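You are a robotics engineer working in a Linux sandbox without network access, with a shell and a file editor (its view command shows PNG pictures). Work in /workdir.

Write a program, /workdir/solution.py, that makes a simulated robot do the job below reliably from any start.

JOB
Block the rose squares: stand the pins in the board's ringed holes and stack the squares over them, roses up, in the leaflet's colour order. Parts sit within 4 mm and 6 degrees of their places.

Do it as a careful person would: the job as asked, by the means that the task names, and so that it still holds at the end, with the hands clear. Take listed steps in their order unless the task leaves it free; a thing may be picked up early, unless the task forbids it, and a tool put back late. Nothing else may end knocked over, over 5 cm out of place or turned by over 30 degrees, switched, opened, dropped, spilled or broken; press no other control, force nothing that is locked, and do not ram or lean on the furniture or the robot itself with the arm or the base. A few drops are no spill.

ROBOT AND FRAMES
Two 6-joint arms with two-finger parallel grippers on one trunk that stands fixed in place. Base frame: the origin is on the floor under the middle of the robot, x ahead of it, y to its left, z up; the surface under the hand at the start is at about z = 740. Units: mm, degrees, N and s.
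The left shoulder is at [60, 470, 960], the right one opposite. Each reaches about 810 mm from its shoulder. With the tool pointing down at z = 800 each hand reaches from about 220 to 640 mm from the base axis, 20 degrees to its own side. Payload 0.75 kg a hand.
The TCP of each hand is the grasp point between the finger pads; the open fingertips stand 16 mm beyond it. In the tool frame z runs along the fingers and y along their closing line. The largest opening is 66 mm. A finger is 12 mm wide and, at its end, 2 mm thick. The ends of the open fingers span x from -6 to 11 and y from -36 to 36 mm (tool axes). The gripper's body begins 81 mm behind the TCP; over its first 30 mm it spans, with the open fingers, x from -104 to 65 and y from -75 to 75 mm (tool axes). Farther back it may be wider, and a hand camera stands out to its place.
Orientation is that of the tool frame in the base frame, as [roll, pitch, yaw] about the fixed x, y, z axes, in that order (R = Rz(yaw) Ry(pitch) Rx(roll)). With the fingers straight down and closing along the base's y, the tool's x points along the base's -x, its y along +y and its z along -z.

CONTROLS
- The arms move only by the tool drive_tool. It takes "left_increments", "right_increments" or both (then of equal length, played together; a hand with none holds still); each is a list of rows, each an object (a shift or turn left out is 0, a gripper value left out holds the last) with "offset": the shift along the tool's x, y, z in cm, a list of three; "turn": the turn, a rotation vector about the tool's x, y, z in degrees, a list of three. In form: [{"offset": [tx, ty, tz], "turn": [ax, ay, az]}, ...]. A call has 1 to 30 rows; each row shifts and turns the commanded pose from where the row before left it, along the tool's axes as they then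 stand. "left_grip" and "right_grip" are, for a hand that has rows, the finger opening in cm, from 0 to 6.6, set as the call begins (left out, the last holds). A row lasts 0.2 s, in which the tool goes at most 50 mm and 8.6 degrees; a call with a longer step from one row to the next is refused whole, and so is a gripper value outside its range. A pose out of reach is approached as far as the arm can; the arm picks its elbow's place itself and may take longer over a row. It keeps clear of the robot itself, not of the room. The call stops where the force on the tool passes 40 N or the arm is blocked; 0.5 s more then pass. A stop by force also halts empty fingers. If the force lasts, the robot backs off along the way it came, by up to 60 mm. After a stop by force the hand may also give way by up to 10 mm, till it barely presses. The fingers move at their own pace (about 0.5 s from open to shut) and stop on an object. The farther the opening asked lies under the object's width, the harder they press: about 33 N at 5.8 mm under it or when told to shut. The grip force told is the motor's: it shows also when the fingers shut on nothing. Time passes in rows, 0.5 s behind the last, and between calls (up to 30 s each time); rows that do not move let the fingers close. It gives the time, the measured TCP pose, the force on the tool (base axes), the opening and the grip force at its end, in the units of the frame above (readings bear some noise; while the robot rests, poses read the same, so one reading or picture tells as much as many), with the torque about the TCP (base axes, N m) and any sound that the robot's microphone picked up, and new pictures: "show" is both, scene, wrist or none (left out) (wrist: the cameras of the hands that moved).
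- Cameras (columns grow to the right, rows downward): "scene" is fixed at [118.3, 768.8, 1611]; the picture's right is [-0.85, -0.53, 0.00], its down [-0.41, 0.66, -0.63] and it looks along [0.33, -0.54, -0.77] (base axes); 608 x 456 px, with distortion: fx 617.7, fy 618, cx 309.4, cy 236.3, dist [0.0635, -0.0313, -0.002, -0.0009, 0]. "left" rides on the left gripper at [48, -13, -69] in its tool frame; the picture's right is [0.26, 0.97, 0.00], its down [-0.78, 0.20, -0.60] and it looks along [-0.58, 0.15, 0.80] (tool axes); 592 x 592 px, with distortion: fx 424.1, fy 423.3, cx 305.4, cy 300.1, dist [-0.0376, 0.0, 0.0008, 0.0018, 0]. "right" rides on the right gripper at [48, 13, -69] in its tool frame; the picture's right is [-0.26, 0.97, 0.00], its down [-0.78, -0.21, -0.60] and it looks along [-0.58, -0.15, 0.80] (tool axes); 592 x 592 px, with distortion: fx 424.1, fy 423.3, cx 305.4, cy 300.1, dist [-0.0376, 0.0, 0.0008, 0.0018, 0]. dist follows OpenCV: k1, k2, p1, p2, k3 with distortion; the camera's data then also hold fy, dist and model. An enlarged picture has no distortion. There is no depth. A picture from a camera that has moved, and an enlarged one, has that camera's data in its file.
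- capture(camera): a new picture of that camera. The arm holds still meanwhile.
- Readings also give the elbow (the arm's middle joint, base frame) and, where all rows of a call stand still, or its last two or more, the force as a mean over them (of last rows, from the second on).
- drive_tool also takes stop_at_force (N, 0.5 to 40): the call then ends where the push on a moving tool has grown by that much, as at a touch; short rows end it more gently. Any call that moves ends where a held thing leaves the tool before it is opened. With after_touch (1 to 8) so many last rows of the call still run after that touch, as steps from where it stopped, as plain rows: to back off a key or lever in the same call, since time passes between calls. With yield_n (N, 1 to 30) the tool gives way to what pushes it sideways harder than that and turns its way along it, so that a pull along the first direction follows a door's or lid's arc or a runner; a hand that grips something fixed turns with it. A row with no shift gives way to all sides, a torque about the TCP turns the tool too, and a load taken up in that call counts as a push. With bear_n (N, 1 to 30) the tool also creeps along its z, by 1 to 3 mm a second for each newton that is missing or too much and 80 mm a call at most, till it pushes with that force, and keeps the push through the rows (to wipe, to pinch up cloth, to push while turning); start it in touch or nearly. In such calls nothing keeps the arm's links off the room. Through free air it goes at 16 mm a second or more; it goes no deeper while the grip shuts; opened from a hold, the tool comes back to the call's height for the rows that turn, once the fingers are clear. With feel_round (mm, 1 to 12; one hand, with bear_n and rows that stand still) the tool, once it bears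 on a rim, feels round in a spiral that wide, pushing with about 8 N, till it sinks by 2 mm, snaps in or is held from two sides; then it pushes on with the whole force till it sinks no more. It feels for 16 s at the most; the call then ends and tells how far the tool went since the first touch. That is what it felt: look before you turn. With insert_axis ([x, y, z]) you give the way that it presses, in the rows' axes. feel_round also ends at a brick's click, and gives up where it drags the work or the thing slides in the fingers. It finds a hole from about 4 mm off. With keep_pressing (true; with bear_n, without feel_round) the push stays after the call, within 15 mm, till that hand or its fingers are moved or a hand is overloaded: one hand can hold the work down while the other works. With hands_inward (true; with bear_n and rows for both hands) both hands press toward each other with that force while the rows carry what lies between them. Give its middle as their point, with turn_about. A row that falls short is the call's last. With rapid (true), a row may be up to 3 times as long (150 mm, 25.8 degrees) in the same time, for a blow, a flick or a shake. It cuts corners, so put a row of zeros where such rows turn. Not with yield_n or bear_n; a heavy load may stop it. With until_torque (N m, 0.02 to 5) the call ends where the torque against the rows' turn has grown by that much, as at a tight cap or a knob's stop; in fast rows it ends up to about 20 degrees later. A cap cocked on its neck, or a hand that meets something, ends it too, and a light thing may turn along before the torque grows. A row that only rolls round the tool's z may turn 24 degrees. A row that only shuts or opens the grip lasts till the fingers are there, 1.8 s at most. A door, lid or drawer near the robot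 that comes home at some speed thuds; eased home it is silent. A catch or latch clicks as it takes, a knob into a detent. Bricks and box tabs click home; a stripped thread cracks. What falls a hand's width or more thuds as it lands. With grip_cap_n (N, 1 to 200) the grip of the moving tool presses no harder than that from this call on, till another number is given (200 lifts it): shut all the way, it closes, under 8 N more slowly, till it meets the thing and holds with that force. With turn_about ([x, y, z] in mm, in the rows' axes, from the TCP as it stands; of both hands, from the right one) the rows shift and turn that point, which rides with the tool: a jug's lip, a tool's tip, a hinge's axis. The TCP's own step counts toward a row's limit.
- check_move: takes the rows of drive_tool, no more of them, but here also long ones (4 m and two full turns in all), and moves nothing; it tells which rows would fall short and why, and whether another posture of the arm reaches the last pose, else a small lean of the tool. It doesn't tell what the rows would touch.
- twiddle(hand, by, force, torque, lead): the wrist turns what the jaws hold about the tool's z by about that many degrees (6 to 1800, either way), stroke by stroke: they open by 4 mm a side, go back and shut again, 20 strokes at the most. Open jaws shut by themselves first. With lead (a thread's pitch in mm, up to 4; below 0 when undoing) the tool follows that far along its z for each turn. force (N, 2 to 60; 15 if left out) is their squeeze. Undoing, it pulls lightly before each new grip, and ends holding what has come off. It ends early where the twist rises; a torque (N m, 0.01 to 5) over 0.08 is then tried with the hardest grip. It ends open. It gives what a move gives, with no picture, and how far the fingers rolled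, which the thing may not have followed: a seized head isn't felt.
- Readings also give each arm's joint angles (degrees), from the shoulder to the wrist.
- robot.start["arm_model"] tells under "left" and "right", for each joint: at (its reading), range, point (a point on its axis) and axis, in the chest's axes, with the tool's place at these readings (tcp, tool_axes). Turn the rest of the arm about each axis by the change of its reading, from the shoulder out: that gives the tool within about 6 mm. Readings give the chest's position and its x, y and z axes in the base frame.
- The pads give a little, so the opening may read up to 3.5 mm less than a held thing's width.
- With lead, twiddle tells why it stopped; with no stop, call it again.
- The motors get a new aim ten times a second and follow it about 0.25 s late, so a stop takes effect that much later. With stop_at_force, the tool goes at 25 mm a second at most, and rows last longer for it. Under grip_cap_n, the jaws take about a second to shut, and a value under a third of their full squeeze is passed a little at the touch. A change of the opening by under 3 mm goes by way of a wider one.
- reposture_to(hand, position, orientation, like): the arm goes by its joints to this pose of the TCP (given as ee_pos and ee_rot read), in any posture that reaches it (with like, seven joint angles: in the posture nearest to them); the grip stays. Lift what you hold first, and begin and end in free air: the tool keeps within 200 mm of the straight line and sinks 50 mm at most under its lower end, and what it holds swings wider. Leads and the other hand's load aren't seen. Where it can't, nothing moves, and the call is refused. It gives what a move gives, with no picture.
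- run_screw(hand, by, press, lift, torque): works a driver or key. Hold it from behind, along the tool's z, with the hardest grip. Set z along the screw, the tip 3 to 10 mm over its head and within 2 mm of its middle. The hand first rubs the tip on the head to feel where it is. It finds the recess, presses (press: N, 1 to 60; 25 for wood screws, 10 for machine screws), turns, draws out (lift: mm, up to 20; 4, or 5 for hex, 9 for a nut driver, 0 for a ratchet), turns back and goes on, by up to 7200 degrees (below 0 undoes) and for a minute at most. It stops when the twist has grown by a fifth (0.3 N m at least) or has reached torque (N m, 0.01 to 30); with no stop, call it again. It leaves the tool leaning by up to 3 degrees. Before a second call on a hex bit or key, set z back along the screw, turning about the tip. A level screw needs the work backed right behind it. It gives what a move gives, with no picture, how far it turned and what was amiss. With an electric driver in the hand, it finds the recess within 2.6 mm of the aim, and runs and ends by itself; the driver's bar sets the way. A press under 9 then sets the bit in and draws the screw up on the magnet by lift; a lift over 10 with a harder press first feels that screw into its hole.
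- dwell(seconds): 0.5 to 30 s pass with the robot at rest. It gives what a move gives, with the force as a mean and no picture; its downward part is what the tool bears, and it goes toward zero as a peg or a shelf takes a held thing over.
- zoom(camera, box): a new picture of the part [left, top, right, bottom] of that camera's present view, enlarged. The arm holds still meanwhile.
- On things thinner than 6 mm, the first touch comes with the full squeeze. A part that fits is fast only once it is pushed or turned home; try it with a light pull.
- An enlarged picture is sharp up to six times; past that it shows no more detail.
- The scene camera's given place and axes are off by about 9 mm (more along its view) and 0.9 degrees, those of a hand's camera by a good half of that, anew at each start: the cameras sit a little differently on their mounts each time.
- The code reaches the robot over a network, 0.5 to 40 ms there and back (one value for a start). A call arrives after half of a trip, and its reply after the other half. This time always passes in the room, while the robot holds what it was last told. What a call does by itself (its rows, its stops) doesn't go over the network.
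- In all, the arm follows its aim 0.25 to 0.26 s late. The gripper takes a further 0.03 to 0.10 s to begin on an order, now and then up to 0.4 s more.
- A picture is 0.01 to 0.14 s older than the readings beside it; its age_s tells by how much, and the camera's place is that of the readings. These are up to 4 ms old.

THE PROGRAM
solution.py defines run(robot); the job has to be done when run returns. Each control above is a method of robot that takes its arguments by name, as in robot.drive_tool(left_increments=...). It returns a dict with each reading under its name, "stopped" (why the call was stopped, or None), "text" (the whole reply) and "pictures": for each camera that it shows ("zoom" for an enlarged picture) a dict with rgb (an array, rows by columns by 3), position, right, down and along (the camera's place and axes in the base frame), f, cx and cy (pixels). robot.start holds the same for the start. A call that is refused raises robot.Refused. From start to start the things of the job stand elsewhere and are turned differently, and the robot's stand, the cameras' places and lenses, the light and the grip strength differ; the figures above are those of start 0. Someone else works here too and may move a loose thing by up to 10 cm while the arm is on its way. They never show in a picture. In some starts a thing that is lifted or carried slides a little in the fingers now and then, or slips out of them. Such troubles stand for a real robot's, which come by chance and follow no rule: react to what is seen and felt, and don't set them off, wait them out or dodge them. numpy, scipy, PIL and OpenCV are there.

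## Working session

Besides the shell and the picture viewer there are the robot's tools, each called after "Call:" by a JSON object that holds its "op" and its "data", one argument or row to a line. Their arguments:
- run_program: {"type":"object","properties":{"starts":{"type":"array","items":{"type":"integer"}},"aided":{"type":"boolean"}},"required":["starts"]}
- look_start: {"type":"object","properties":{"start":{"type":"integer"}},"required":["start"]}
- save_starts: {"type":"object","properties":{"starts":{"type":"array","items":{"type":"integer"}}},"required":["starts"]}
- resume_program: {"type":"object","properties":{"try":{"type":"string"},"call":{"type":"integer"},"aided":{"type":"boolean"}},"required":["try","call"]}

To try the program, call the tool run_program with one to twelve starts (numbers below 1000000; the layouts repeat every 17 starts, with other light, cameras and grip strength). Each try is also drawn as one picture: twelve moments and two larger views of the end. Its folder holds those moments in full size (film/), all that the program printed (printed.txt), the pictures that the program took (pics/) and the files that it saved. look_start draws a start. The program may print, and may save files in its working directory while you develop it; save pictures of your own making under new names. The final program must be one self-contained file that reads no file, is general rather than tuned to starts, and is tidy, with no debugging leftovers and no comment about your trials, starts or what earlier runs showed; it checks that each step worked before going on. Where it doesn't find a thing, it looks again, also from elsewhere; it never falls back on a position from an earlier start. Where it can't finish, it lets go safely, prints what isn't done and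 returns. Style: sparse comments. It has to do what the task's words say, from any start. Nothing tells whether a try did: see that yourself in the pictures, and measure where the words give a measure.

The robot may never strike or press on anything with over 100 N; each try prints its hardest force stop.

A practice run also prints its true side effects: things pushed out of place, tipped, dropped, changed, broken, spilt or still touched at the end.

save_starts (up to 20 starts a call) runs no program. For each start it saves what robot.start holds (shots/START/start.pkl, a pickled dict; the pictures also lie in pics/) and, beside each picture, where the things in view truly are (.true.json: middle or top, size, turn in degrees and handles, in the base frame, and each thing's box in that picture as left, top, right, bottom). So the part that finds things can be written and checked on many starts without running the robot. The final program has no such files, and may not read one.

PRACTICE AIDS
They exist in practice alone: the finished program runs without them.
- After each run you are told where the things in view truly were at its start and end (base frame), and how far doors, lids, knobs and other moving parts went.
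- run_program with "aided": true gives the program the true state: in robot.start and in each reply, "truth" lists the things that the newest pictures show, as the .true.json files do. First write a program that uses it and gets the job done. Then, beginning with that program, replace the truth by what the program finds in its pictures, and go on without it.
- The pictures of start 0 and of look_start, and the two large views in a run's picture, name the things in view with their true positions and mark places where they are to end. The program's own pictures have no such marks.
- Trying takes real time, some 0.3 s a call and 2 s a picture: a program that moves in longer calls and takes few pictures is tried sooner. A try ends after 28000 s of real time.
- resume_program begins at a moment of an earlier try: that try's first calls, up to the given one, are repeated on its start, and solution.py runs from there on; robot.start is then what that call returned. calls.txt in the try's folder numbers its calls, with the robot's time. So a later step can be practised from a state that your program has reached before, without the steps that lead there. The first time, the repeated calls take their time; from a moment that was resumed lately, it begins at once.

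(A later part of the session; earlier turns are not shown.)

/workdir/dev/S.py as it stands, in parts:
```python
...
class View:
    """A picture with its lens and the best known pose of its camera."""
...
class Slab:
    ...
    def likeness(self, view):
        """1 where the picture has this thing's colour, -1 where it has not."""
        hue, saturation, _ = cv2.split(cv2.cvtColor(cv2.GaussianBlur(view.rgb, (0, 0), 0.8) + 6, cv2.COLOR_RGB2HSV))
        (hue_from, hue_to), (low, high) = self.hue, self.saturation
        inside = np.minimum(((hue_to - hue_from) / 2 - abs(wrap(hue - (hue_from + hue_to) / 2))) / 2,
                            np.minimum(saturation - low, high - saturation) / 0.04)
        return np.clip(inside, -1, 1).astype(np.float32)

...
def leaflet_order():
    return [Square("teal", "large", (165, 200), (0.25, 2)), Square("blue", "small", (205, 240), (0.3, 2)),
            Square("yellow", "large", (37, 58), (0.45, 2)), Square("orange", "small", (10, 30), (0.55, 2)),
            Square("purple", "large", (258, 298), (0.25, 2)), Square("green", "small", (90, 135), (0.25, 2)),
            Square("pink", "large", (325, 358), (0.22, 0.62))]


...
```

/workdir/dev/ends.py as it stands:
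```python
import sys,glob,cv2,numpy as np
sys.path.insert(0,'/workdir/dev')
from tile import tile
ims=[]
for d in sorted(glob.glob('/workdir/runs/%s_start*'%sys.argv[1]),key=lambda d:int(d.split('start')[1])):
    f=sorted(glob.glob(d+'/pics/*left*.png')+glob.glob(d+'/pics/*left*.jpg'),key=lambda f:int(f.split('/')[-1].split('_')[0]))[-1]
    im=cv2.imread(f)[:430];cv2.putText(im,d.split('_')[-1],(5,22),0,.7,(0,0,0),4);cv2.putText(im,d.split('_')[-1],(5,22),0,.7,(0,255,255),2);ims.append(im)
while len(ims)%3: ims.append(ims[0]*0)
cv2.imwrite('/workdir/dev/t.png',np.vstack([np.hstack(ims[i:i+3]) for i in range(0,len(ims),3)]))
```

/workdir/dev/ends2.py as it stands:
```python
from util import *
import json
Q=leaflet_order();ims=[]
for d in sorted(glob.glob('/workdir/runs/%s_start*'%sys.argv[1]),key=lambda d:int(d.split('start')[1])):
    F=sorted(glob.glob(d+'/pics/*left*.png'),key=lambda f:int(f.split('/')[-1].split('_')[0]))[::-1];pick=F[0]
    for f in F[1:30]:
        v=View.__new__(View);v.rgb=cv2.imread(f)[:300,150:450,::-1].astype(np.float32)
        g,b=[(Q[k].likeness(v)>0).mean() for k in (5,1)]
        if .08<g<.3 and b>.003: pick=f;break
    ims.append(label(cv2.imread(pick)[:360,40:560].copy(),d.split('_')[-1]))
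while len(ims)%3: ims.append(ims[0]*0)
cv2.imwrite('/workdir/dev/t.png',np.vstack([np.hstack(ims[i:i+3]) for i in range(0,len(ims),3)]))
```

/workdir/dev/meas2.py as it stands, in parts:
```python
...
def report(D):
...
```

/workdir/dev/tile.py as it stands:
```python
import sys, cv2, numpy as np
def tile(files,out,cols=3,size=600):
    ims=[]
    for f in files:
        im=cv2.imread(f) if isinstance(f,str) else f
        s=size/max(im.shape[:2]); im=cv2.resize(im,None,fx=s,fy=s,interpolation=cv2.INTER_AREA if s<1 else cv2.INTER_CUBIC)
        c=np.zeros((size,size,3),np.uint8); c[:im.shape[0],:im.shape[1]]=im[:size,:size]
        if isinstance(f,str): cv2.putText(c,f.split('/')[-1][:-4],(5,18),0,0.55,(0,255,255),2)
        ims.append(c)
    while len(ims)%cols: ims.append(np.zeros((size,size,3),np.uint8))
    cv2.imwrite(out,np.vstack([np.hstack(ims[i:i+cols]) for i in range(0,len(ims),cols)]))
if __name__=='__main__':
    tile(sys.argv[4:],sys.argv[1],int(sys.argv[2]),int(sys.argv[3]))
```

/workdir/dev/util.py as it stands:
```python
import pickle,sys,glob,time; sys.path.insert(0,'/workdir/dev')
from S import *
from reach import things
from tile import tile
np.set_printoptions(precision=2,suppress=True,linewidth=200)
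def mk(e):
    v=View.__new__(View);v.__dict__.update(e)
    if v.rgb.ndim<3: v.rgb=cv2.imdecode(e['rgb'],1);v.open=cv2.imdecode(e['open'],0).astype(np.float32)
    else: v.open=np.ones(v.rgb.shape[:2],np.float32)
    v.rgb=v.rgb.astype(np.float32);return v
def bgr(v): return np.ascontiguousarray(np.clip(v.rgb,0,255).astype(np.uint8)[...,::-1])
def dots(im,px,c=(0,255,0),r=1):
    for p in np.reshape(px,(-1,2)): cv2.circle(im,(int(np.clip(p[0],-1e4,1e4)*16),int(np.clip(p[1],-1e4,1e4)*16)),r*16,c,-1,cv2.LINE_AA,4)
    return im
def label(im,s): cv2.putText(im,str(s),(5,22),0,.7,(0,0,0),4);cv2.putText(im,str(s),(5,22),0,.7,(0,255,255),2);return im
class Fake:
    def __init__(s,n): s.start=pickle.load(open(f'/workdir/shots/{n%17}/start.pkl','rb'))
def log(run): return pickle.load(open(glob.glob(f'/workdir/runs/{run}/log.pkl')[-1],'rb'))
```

```bash
cd /workdir; cmp solution.py dev/fallback7.py && cmp solution.py runs/050_start2030/solution.py && echo "solution.py is the file that ran"; cd dev; cat > meas5.py <<'E'
from meas2 import report
report({
2010:((582,178,-84),[(574,247,-84),(574,247,-84),(574,247,-84),(573,247,-84)],[(578,117,-84),(577,117,-174),(578,117,96)],[(617,212),(609,292),(537,204),(529,282),(611,90),(605,150),(551,84),(545,144)]),
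2011:((587,150,-96),[(594,220,174),(594,219,-6),(595,219,-96),(594,220,84)],[(568,93,-6),(571,91,174),(568,92,-96)],[(629,176),(638,255),(550,184),(559,264),(596,59),(602,119),(536,65),(542,125)]),
2014:((556,157,-89),[(553,226,-88),(554,227,1),(554,226,-179),(553,227,-89)],[(546,96,91),(546,97,91),(547,97,1)],[(594,189),(513,265),(592,268),(576,127),(515,186),(518,66),(577,67),(517,125)]),
2015:((486,145,-90),[(485,216,90),(484,215,-89),(485,214,90),(486,215,-89)],[(477,85,-90),(476,85,1),(474,85,-179)],[(526,175),(524,256),(446,175),(445,255),(507,55),(506,115),(446,55),(446,115)]),
2016:((536,219,-81),[(525,288,-81),(524,288,8),(526,289,-172),(525,289,9)],[(534,159,-82),(534,158,-172),(534,159,8)],[(571,254),(559,334),(491,243),(479,322),(510,124),(501,183)]),
2017:((511,106,-100),[(523,175,80),(522,174,-100),(523,175,80),(523,174,-11)],[(490,48,-100),(491,48,170),(490,48,-100)],[(556,129),(569,207),(477,142),(491,221),(526,73),(456,24),(466,83)]),
2018:((523,161,-91),[(524,232,-90),(523,231,-91),(523,231,-90),(524,232,-90)],[(513,101,-91),(513,100,90),(512,101,-90)],[(563,191),(564,271),(484,191),(484,271),(483,132)]),
2019:((538,150,-90),[(537,221,-180),(537,219,0),(538,221,88),(538,219,90)],[(527,90,-90),(528,90,90),(527,90,0)],[(578,180),(578,260),(498,180),(497,260),(558,60),(558,120),(498,60),(498,120)]),
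2022:((534,73,-84),[(525,143,-83),(526,143,-83),(526,143,-84),(525,143,96)],[(529,13,6),(529,13,97),(530,13,6)],[(570,107),(561,187),(491,99),(482,178),(557,46),(497,39)]),
2024:((571,190,-85),[(565,259,95),(564,261,-176),(565,260,-86),(564,261,94)],[(565,129,-176),(565,129,5),(564,129,95)],[(607,225),(521,298),(600,304),(593,162),(528,217),(538,98),(598,102),(533,157)]),
2026:((535,111,-74),[(516,178,-74),(515,179,-164),(515,179,16),(516,177,106)],[(542,51,-164),(541,50,-74),(540,50,106)],[(565,151),(488,129),(542,228),(465,206),(579,30),(521,13),(563,87),(505,71)]),
2030:((498,196,81),[(487,126,-99),(488,127,-9),(488,128,81),(487,127,81)],[(517,254,-99),(517,254,-99),(517,253,81)],[(521,81),(442,93),(533,161),(542,220),(454,172),(551,279),(483,228),(492,287)]),
})
E
python3 meas5.py; cd ..; python3 dev/ends.py 050; cp dev/t.png dev/t1.png; cd dev; python3 ends2.py 050; cp t.png t2.png; grep -H "Trying\|Not done" ../runs/049_*/printed.txt ../runs/050_*/printed.txt; cat t_nw.py
```

```text
solution.py is the file that ran
2010 0.9/0 0.9/0 0.9/0 1.8/0 0.4/0 1.4/0 0.4/0 | pins 8 max 2.1
2011 0.5/0 0.7/0 0.9/0 0.5/0 3.2/0 0.4/0 2.9/0 | pins 8 max 2.2
2014 2.0/1 0.8/0 1.3/0 1.8/0 1.3/0 1.1/0 0.2/0 | pins 8 max 2.1
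2015 1.4/0 2.0/1 1.4/0 0.0/1 1.0/0 0.0/1 2.0/1 | pins 8 max 2.2
2016 0.1/0 1.1/-1 1.3/-1 0.9/0 1.7/-1 1.5/-1 1.7/-1 | pins 6 max 1.0
2017 0.2/0 1.5/0 0.2/0 0.9/-1 1.0/0 0.7/0 1.0/0 | pins 7 max 0.6
2018 1.0/1 1.2/0 1.2/1 1.0/1 1.1/0 1.6/1 0.2/1 | pins 5 max 1.2
2019 1.4/0 1.4/0 1.0/-2 1.0/0 1.0/0 0.0/0 1.0/0 | pins 8 max 1.0
2022 1.7/1 0.8/1 0.8/0 1.7/0 1.5/0 1.5/1 0.8/0 | pins 6 max 1.4
2024 0.7/0 1.6/-1 0.3/-1 1.6/-1 1.3/-1 1.3/0 2.3/0 | pins 8 max 2.0
2026 0.4/0 1.0/0 1.0/0 1.3/0 0.4/0 1.1/0 2.0/0 | pins 8 max 1.3
2030 0.9/0 1.0/0 1.5/0 0.1/0 0.4/0 0.4/0 0.7/0 | pins 8 max 1.1
[-0.62595252 -0.00424111] [0.83791833 0.66198381] 3.223269662305885
../runs/049_start103/printed.txt:Trying again, as the teal square slipped out of the fingers.
../runs/049_start116/printed.txt:Trying again, as the teal square is not where it was.
../runs/049_start125/printed.txt:Trying again, as the green square is not where it was.
../runs/049_start151/printed.txt:Trying again, as the purple square is not where it was.
../runs/050_start2015/printed.txt:Trying again, as the green square is not where it was.
../runs/050_start2019/printed.txt:Trying again, as the green square is not where it was.
../runs/050_start2026/printed.txt:Trying again, as the purple square is not where it was.
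import sys,glob,json,cv2,numpy as np
sys.path.insert(0,'/workdir/dev')
from tile import tile
ims=[]
for s in sys.argv[2:]:
    d='/workdir/runs/%s_start%s'%(sys.argv[1],s)
    F=sorted(glob.glob(d+'/pics/*.json'),key=lambda f:int(f.split('/')[-1].split('_')[0]))[3:]
    J=[json.load(open(f)) for f in F];z=[j['position'][2] for j in J]
    for i in range(70,len(F)-1):
        if z[i]<862 and z[i+1]>975:
            print(s,F[i].split('/')[-1],np.round(z[i-3:i+4]))
            n=i-1 if z[i-2]>1000 else i-3
            for k in (n,i):
                im=cv2.imread(F[k][:-4]+'png');cv2.putText(im,s+' '+F[k].split('/')[-1][:-5],(5,22),0,.8,(0,255,255),2);ims.append(im)
tile(ims,'/workdir/dev/t.png',4,400)
```

View /workdir/runs/050_start2018/film.png

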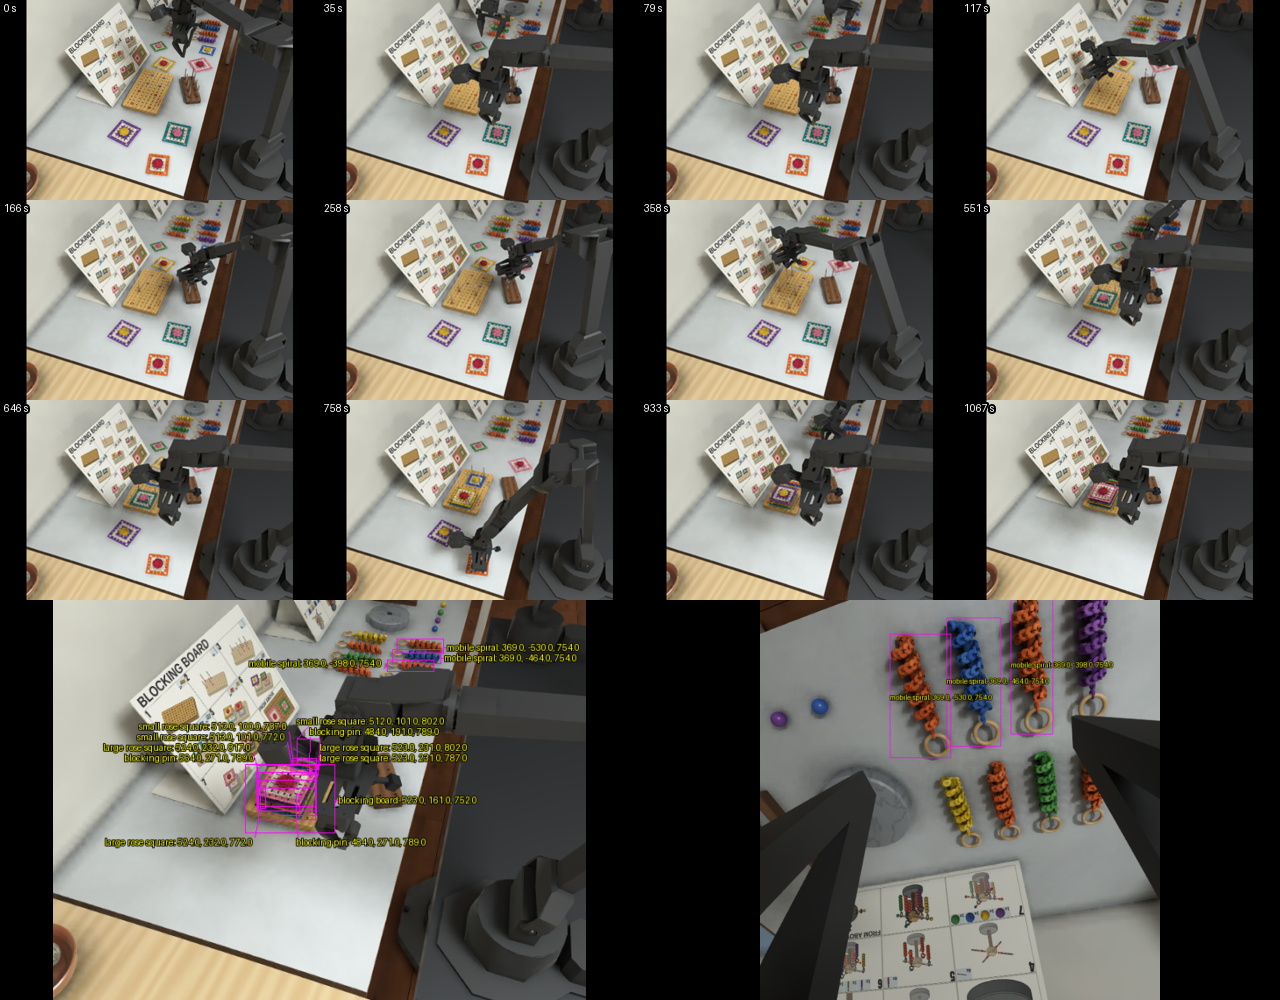

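View /workdir/dev/t1.png

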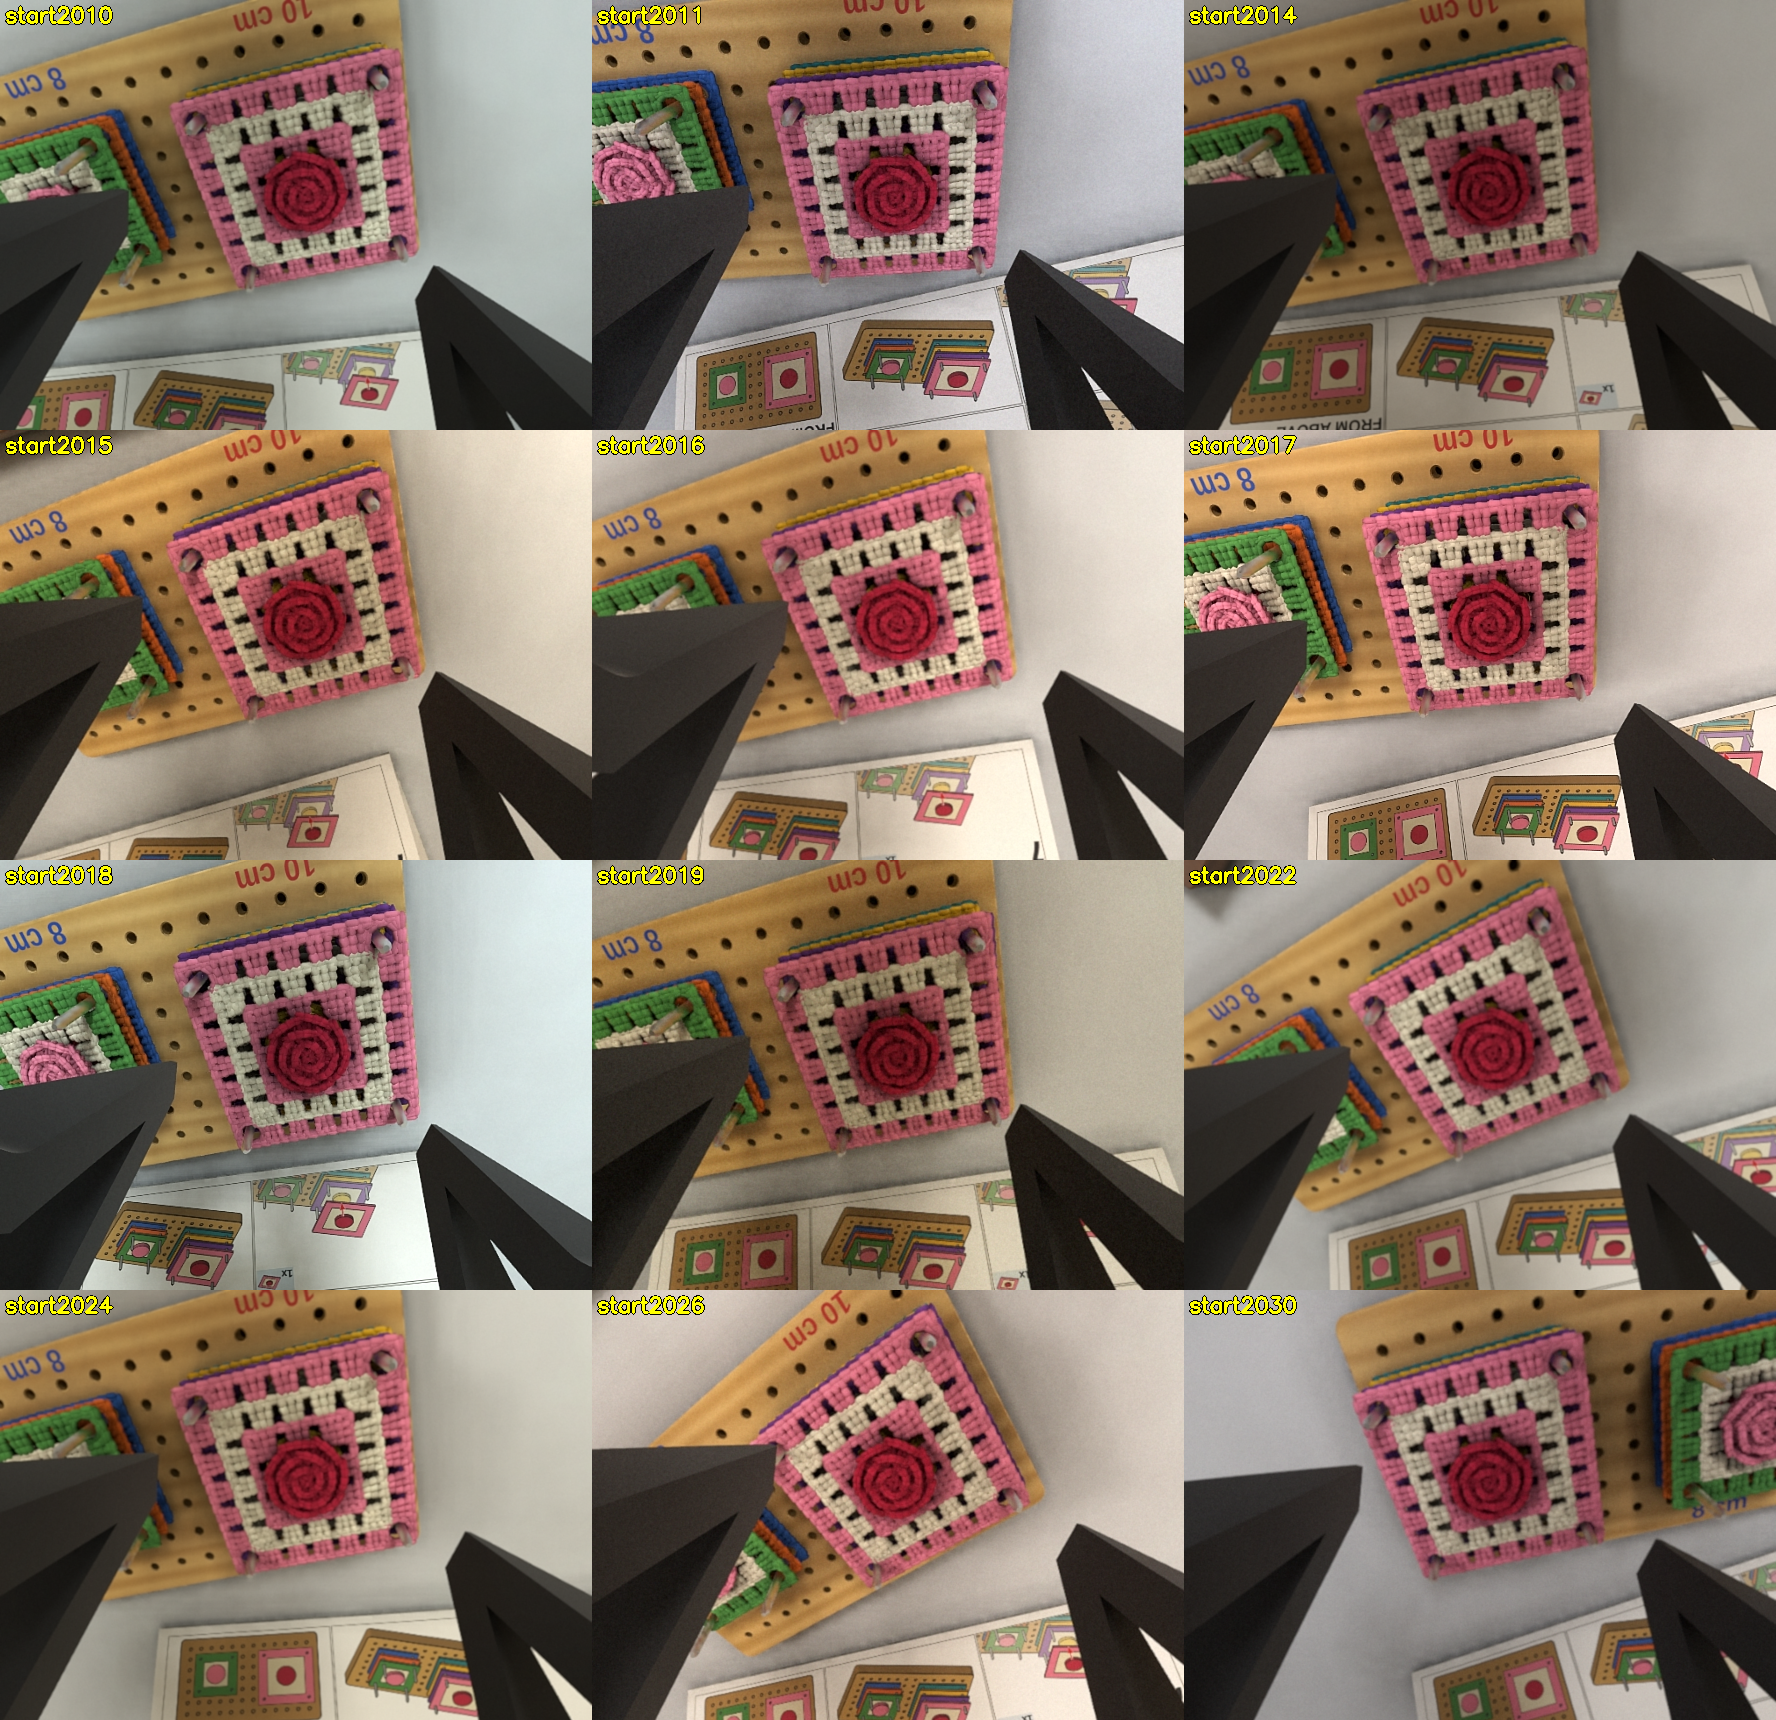

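View /workdir/dev/t2.png

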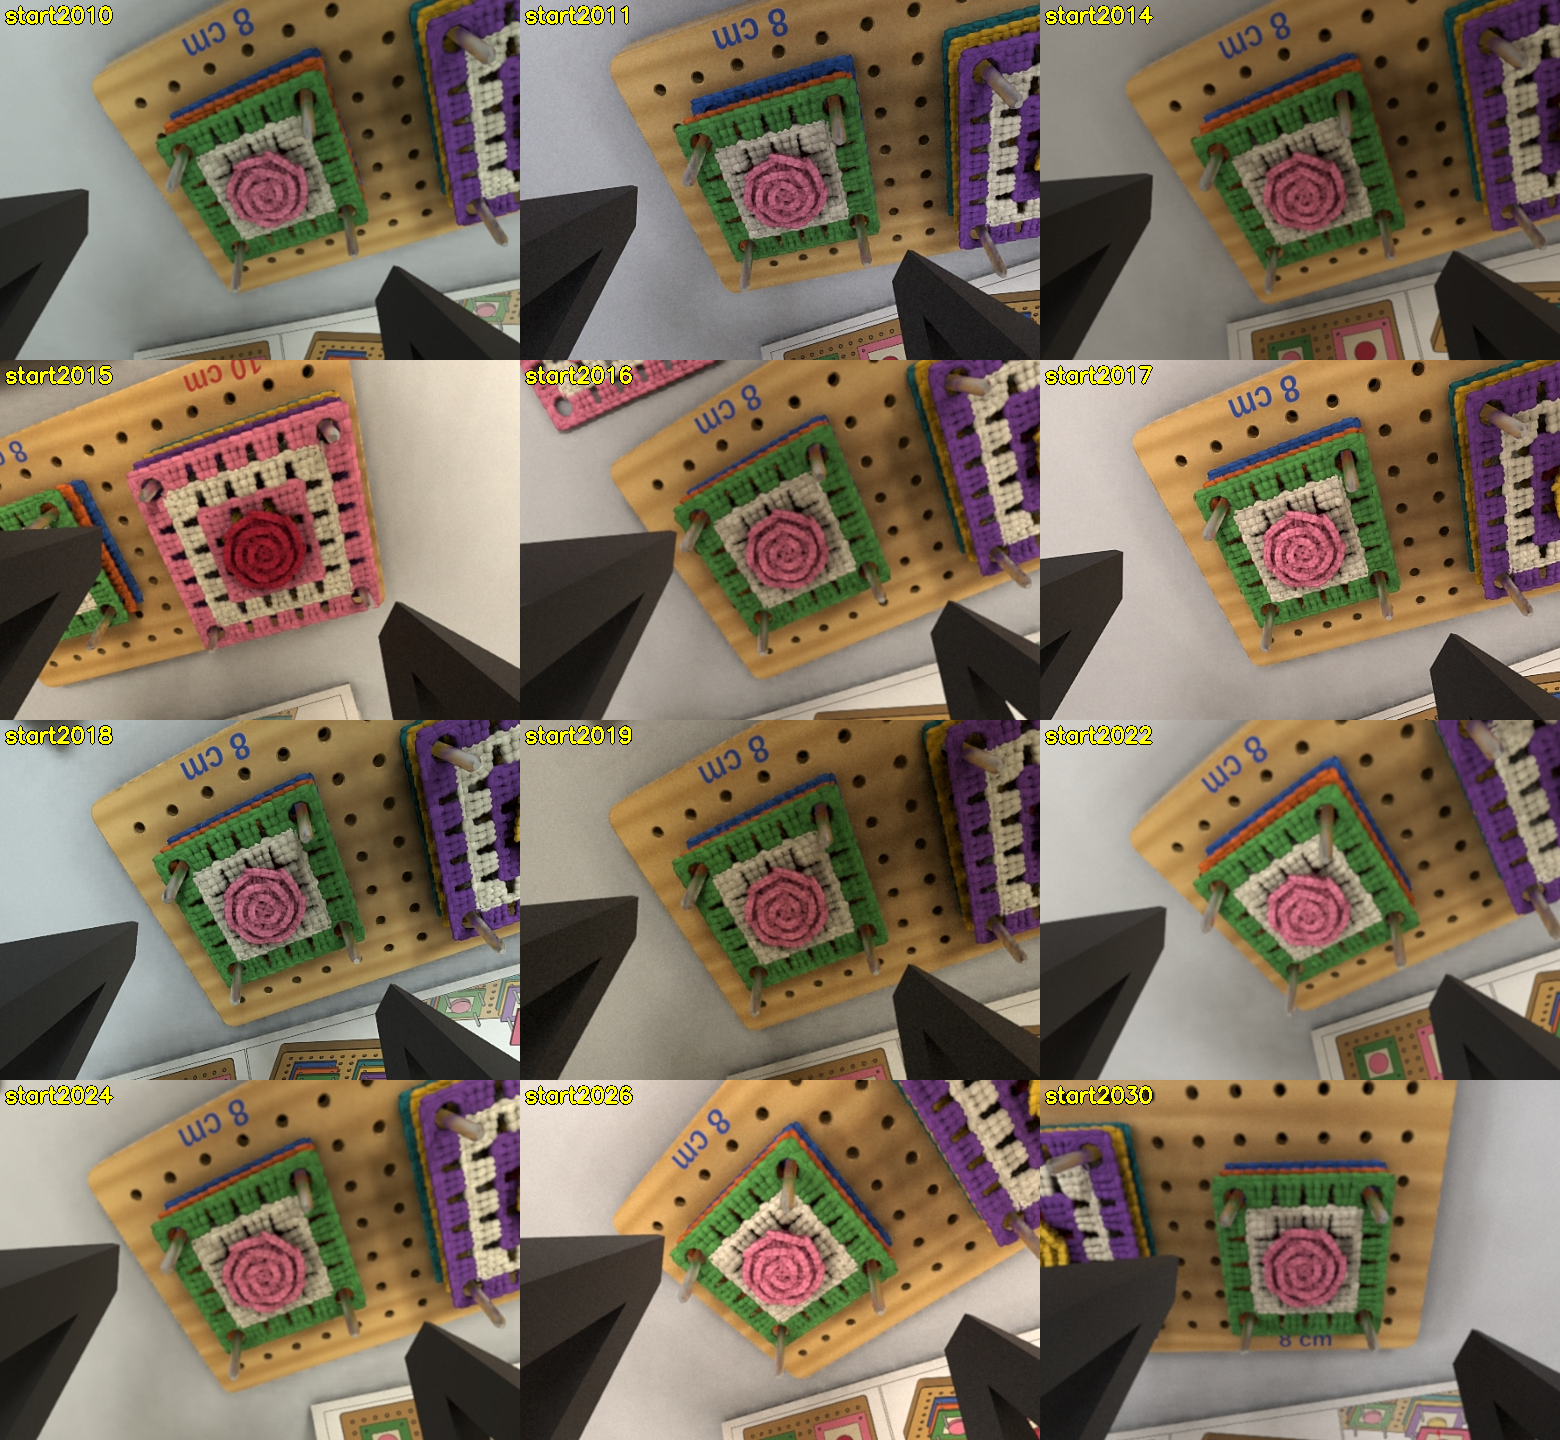

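```bash
cd /workdir; cat > dev/t_last.py <<'E'
from util import *
import json
from tile import tile
Q=leaflet_order();d='/workdir/runs/050_start2015'
F=sorted(glob.glob(d+'/pics/*left*.png'),key=lambda f:int(f.split('/')[-1].split('_')[0]))[::-1]
ims=[]
for f in F[:44]:
    v=View.__new__(View);v.rgb=cv2.imread(f)[:300,150:450,::-1].astype(np.float32)
    g=(Q[5].likeness(v)>0).mean()
    if g>.06 and len(ims)<3: ims.append(label(cv2.imread(f),f.split('/')[-1]))
tile(ims,'/workdir/dev/t1.png',3,500)
E
cd dev; python3 t_last.py; python3 t_nw.py 049 116 125 151; cp t.png m0.png; python3 t_nw.py 050 2015 2019 2026; cp t.png m1.png; python3 -c "
import cv2,numpy as np
a,b=cv2.imread('m0.png'),cv2.imread('m1.png');print(a.shape,b.shape);cv2.imwrite('t2.png',np.vstack([a,b]))"; cat t_seq.py; cat v13.py; head -c 600 ../runs/049_start103/calls.txt
```

```text
116 409_left.json [ 945.  949.  950.  849. 1050.  945.  994.]
125 760_right.json [ 946. 1044.  946.  852. 1054.  946. 1044.]
151 787_left.json [ 946.  945.  946.  841. 1054.  946.  999.]
2015 840_left.json [ 943.  952.  951.  849. 1070.  943. 1000.]
2019 800_left.json [ 945.  948.  946.  843. 1065.  945.  998.]
2026 754_left.json [ 944.  948.  948.  844. 1071.  945. 1003.]
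(800, 1600, 3) (800, 1600, 3)
import sys,glob,json,numpy as np
d='/workdir/runs/'+sys.argv[1]
F=sorted(glob.glob(d+'/pics/*.json'),key=lambda f:int(f.split('/')[-1].split('_')[0]))[3:]
print(' '.join('%s%s:%d'%(f.split('/')[-1].split('_')[0],'r'*('right' in f),json.load(open(f))['position'][2]) for f in F))
import sys,glob,cv2
sys.path.insert(0,'/workdir/dev')
from tile import tile
ims=[]
for a in sys.argv[3:]:
    r,ns=a.split(':')
    for n in ns.split(','):
        im=cv2.imread(glob.glob('/workdir/runs/%s/pics/%03d_*.png'%(r,int(n)))[0]);cv2.putText(im,r[9:]+' '+n,(5,585),0,.8,(0,255,255),2);ims.append(im)
tile(ims,'/workdir/dev/t.png',int(sys.argv[1]),int(sys.argv[2]))
1 2.1 s reposture_to
2 3.5 s reposture_to
3 5.8 s reposture_to
4 6.8 s dwell
5 6.9 s capture
6 9.0 s reposture_to
7 10.0 s dwell
8 10.0 s capture
9 12.1 s reposture_to
10 13.1 s dwell
11 13.2 s capture
12 15.4 s reposture_to
13 16.4 s dwell
14 16.4 s capture
15 18.4 s reposture_to
16 19.4 s dwell
17 19.4 s capture
18 21.2 s reposture_to
19 22.2 s dwell
20 22.3 s capture
21 24.7 s reposture_to
22 25.7 s dwell
23 25.8 s capture
24 27.9 s reposture_to
25 29.9 s reposture_to
26 31.0 s dwell
27 31.0 s capture
28 33.7 s reposture_to
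29 34.8 s dwell
30 34.8 s capture
31 38.2 s reposture_to
32 39.7 s 
```

View /workdir/dev/t1.png

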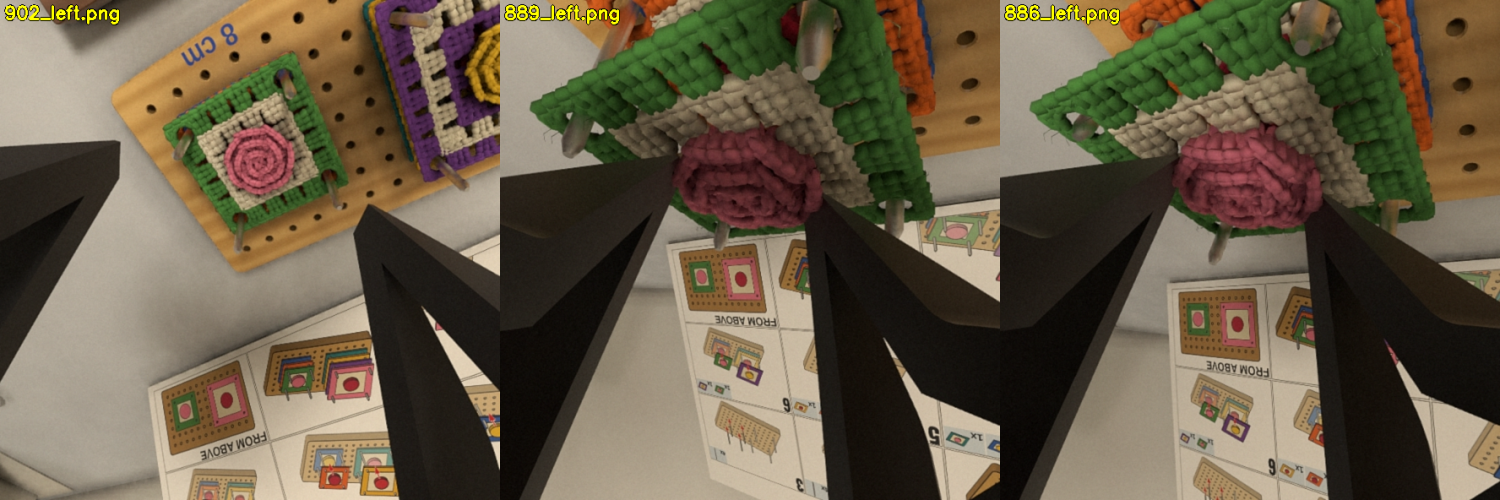

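View /workdir/dev/t2.png

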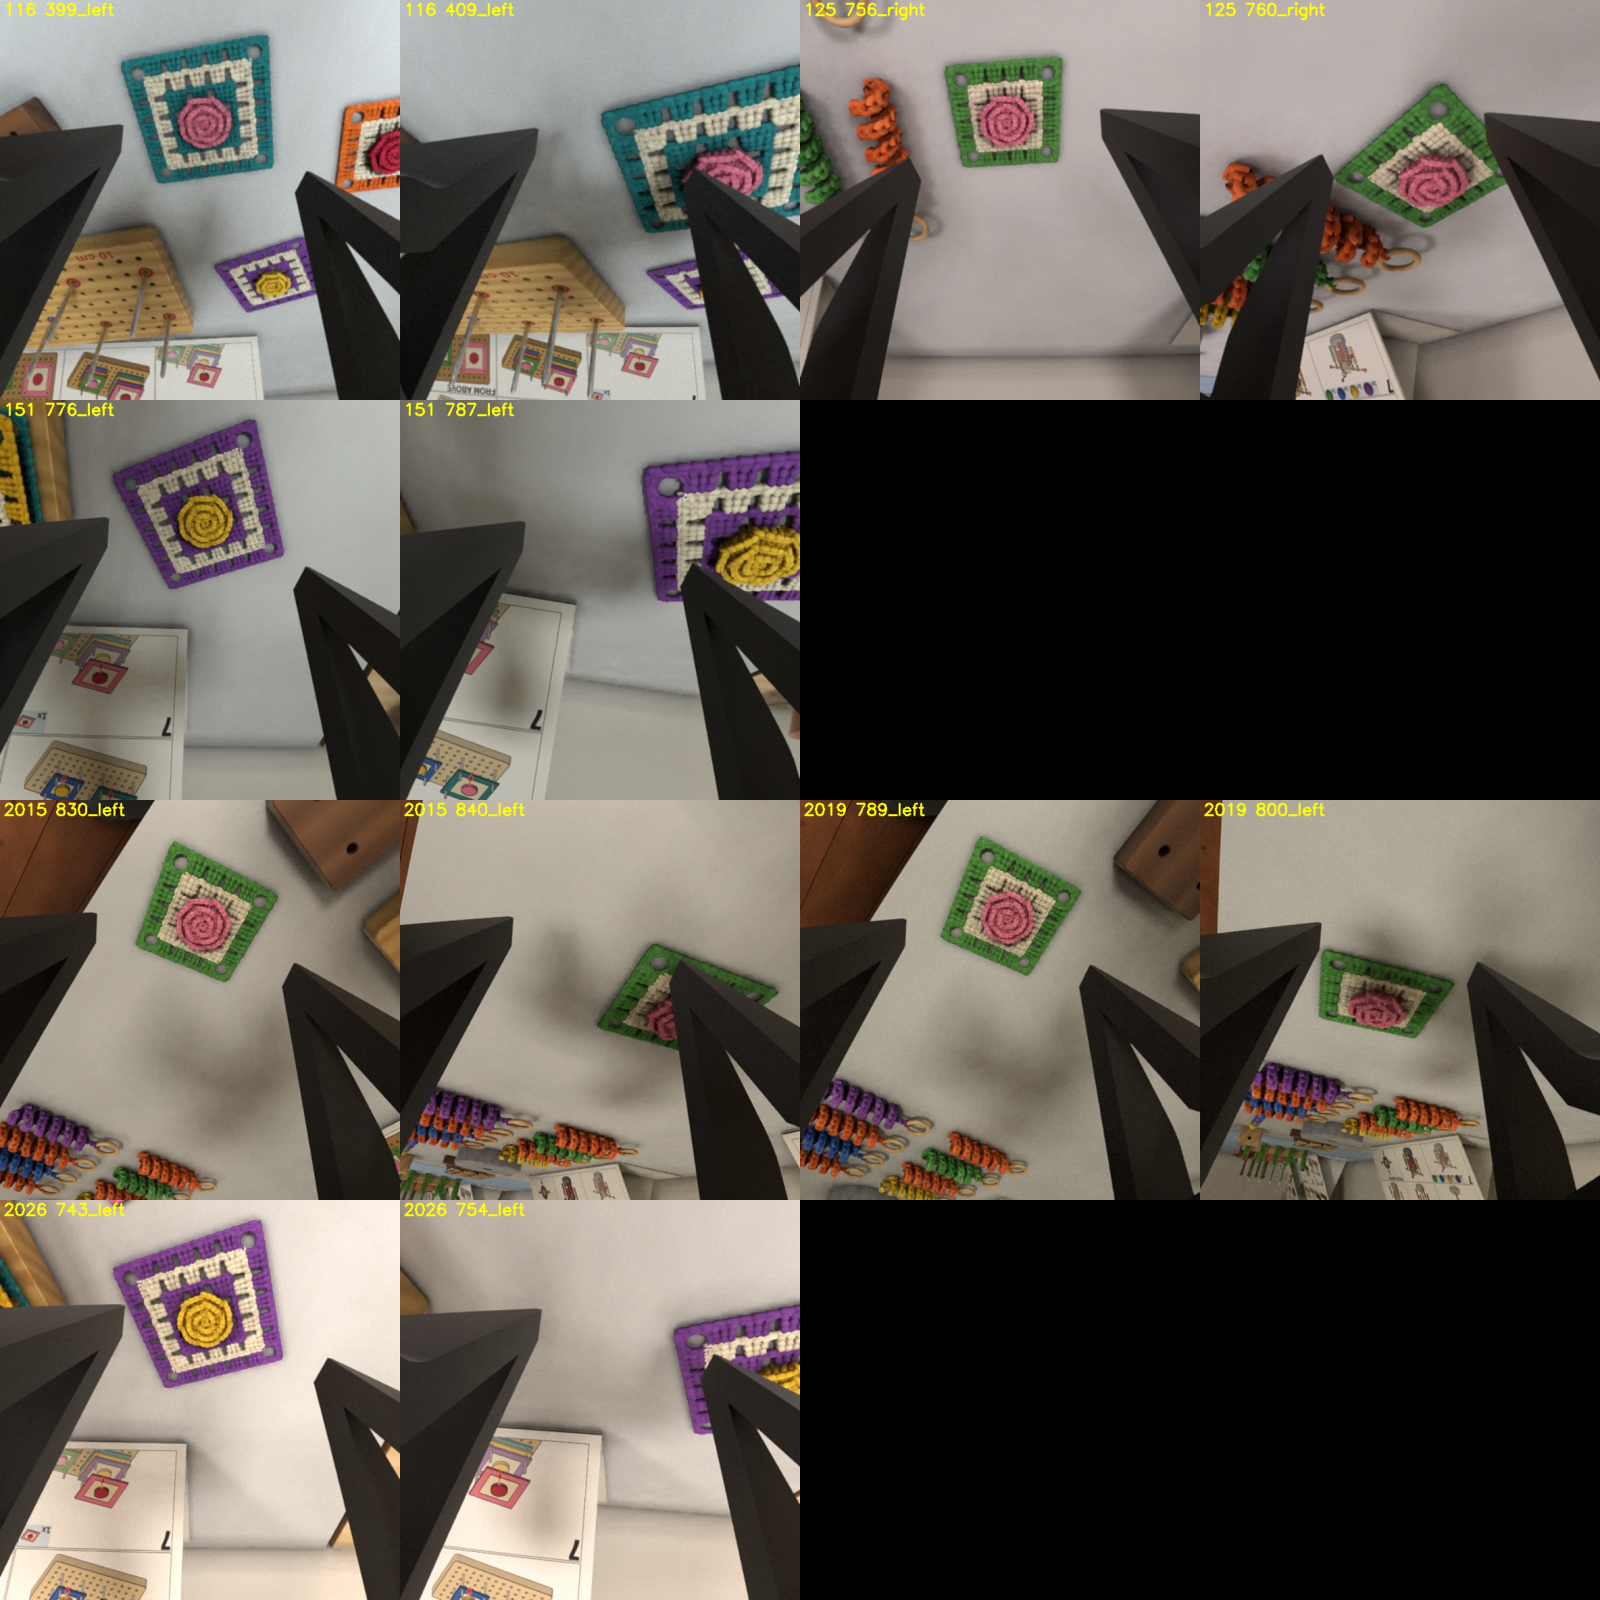

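```bash
cd /workdir; python3 dev/t_seq.py 049_start103 | tr ' ' '\n' | sed -n 68,105p | tr '\n' ' '
```

```text
355:907 360:955 365:910 372:902 377:941 380:925 384:897 392:909 397:945 400:957 404:957 408:854 415:821 423:941 434:1069 437:942 440:1044 444:980 448:911 453:877 458:961 468:943 471:946 474:947 478:844 483:811 491:928 497:905 502:894 505:890 514:959 518r:945 521r:1020 524r:947 529r:832 534r:802 540r:835 549:943 
```

```bash
cd /workdir; python3 dev/v13.py 4 400 049_start103:408,415,423,434,437,444,458,468; cmp solution.py dev/fallback7.py && awk 'length>120' solution.py | wc -l; grep -c "truth\|pickle\|open(" solution.py
```

```text
0
0
```

View /workdir/dev/t.png

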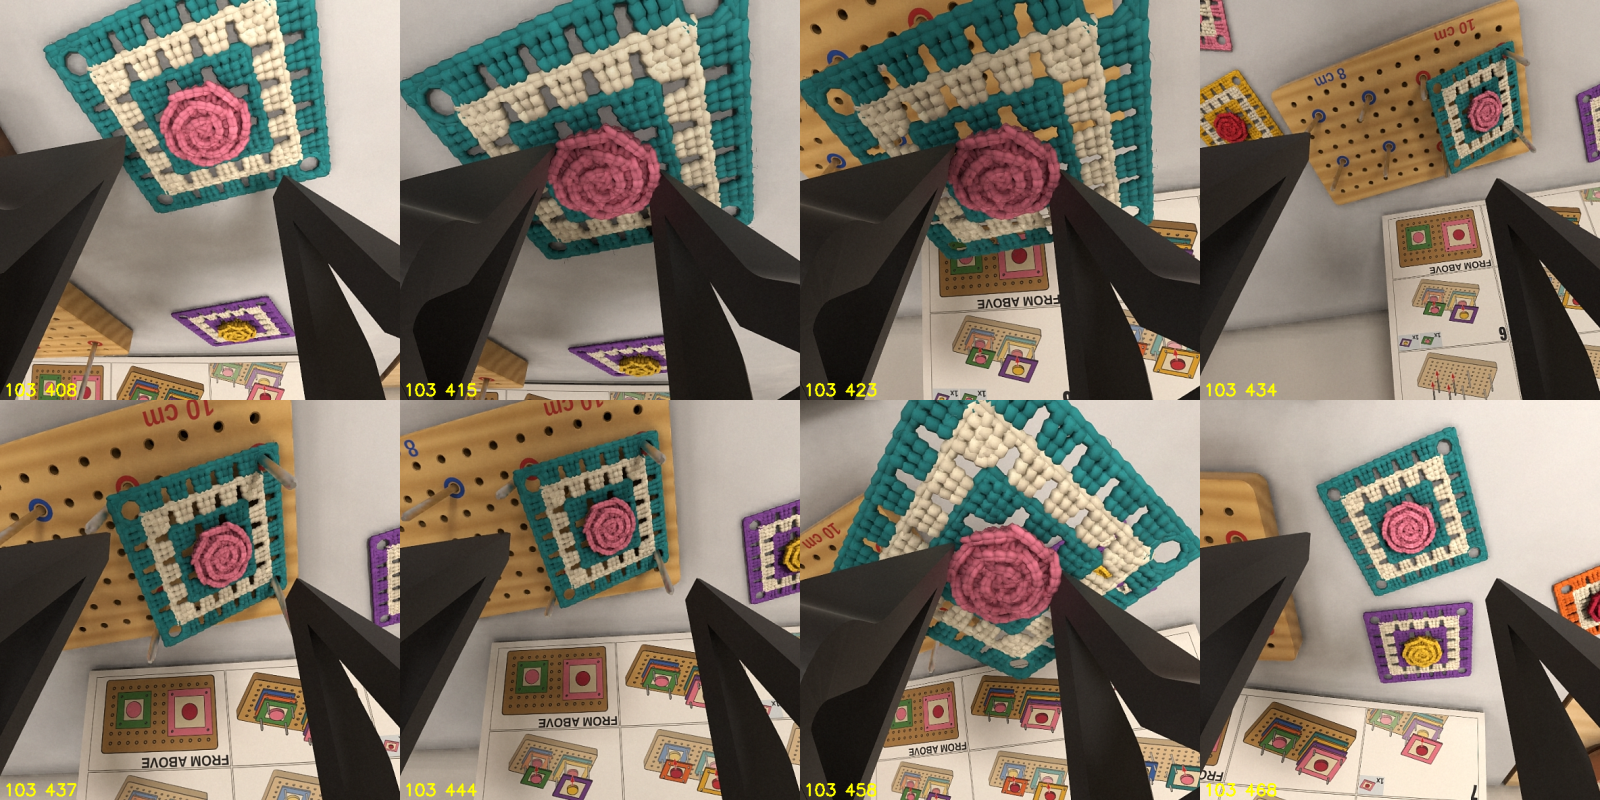

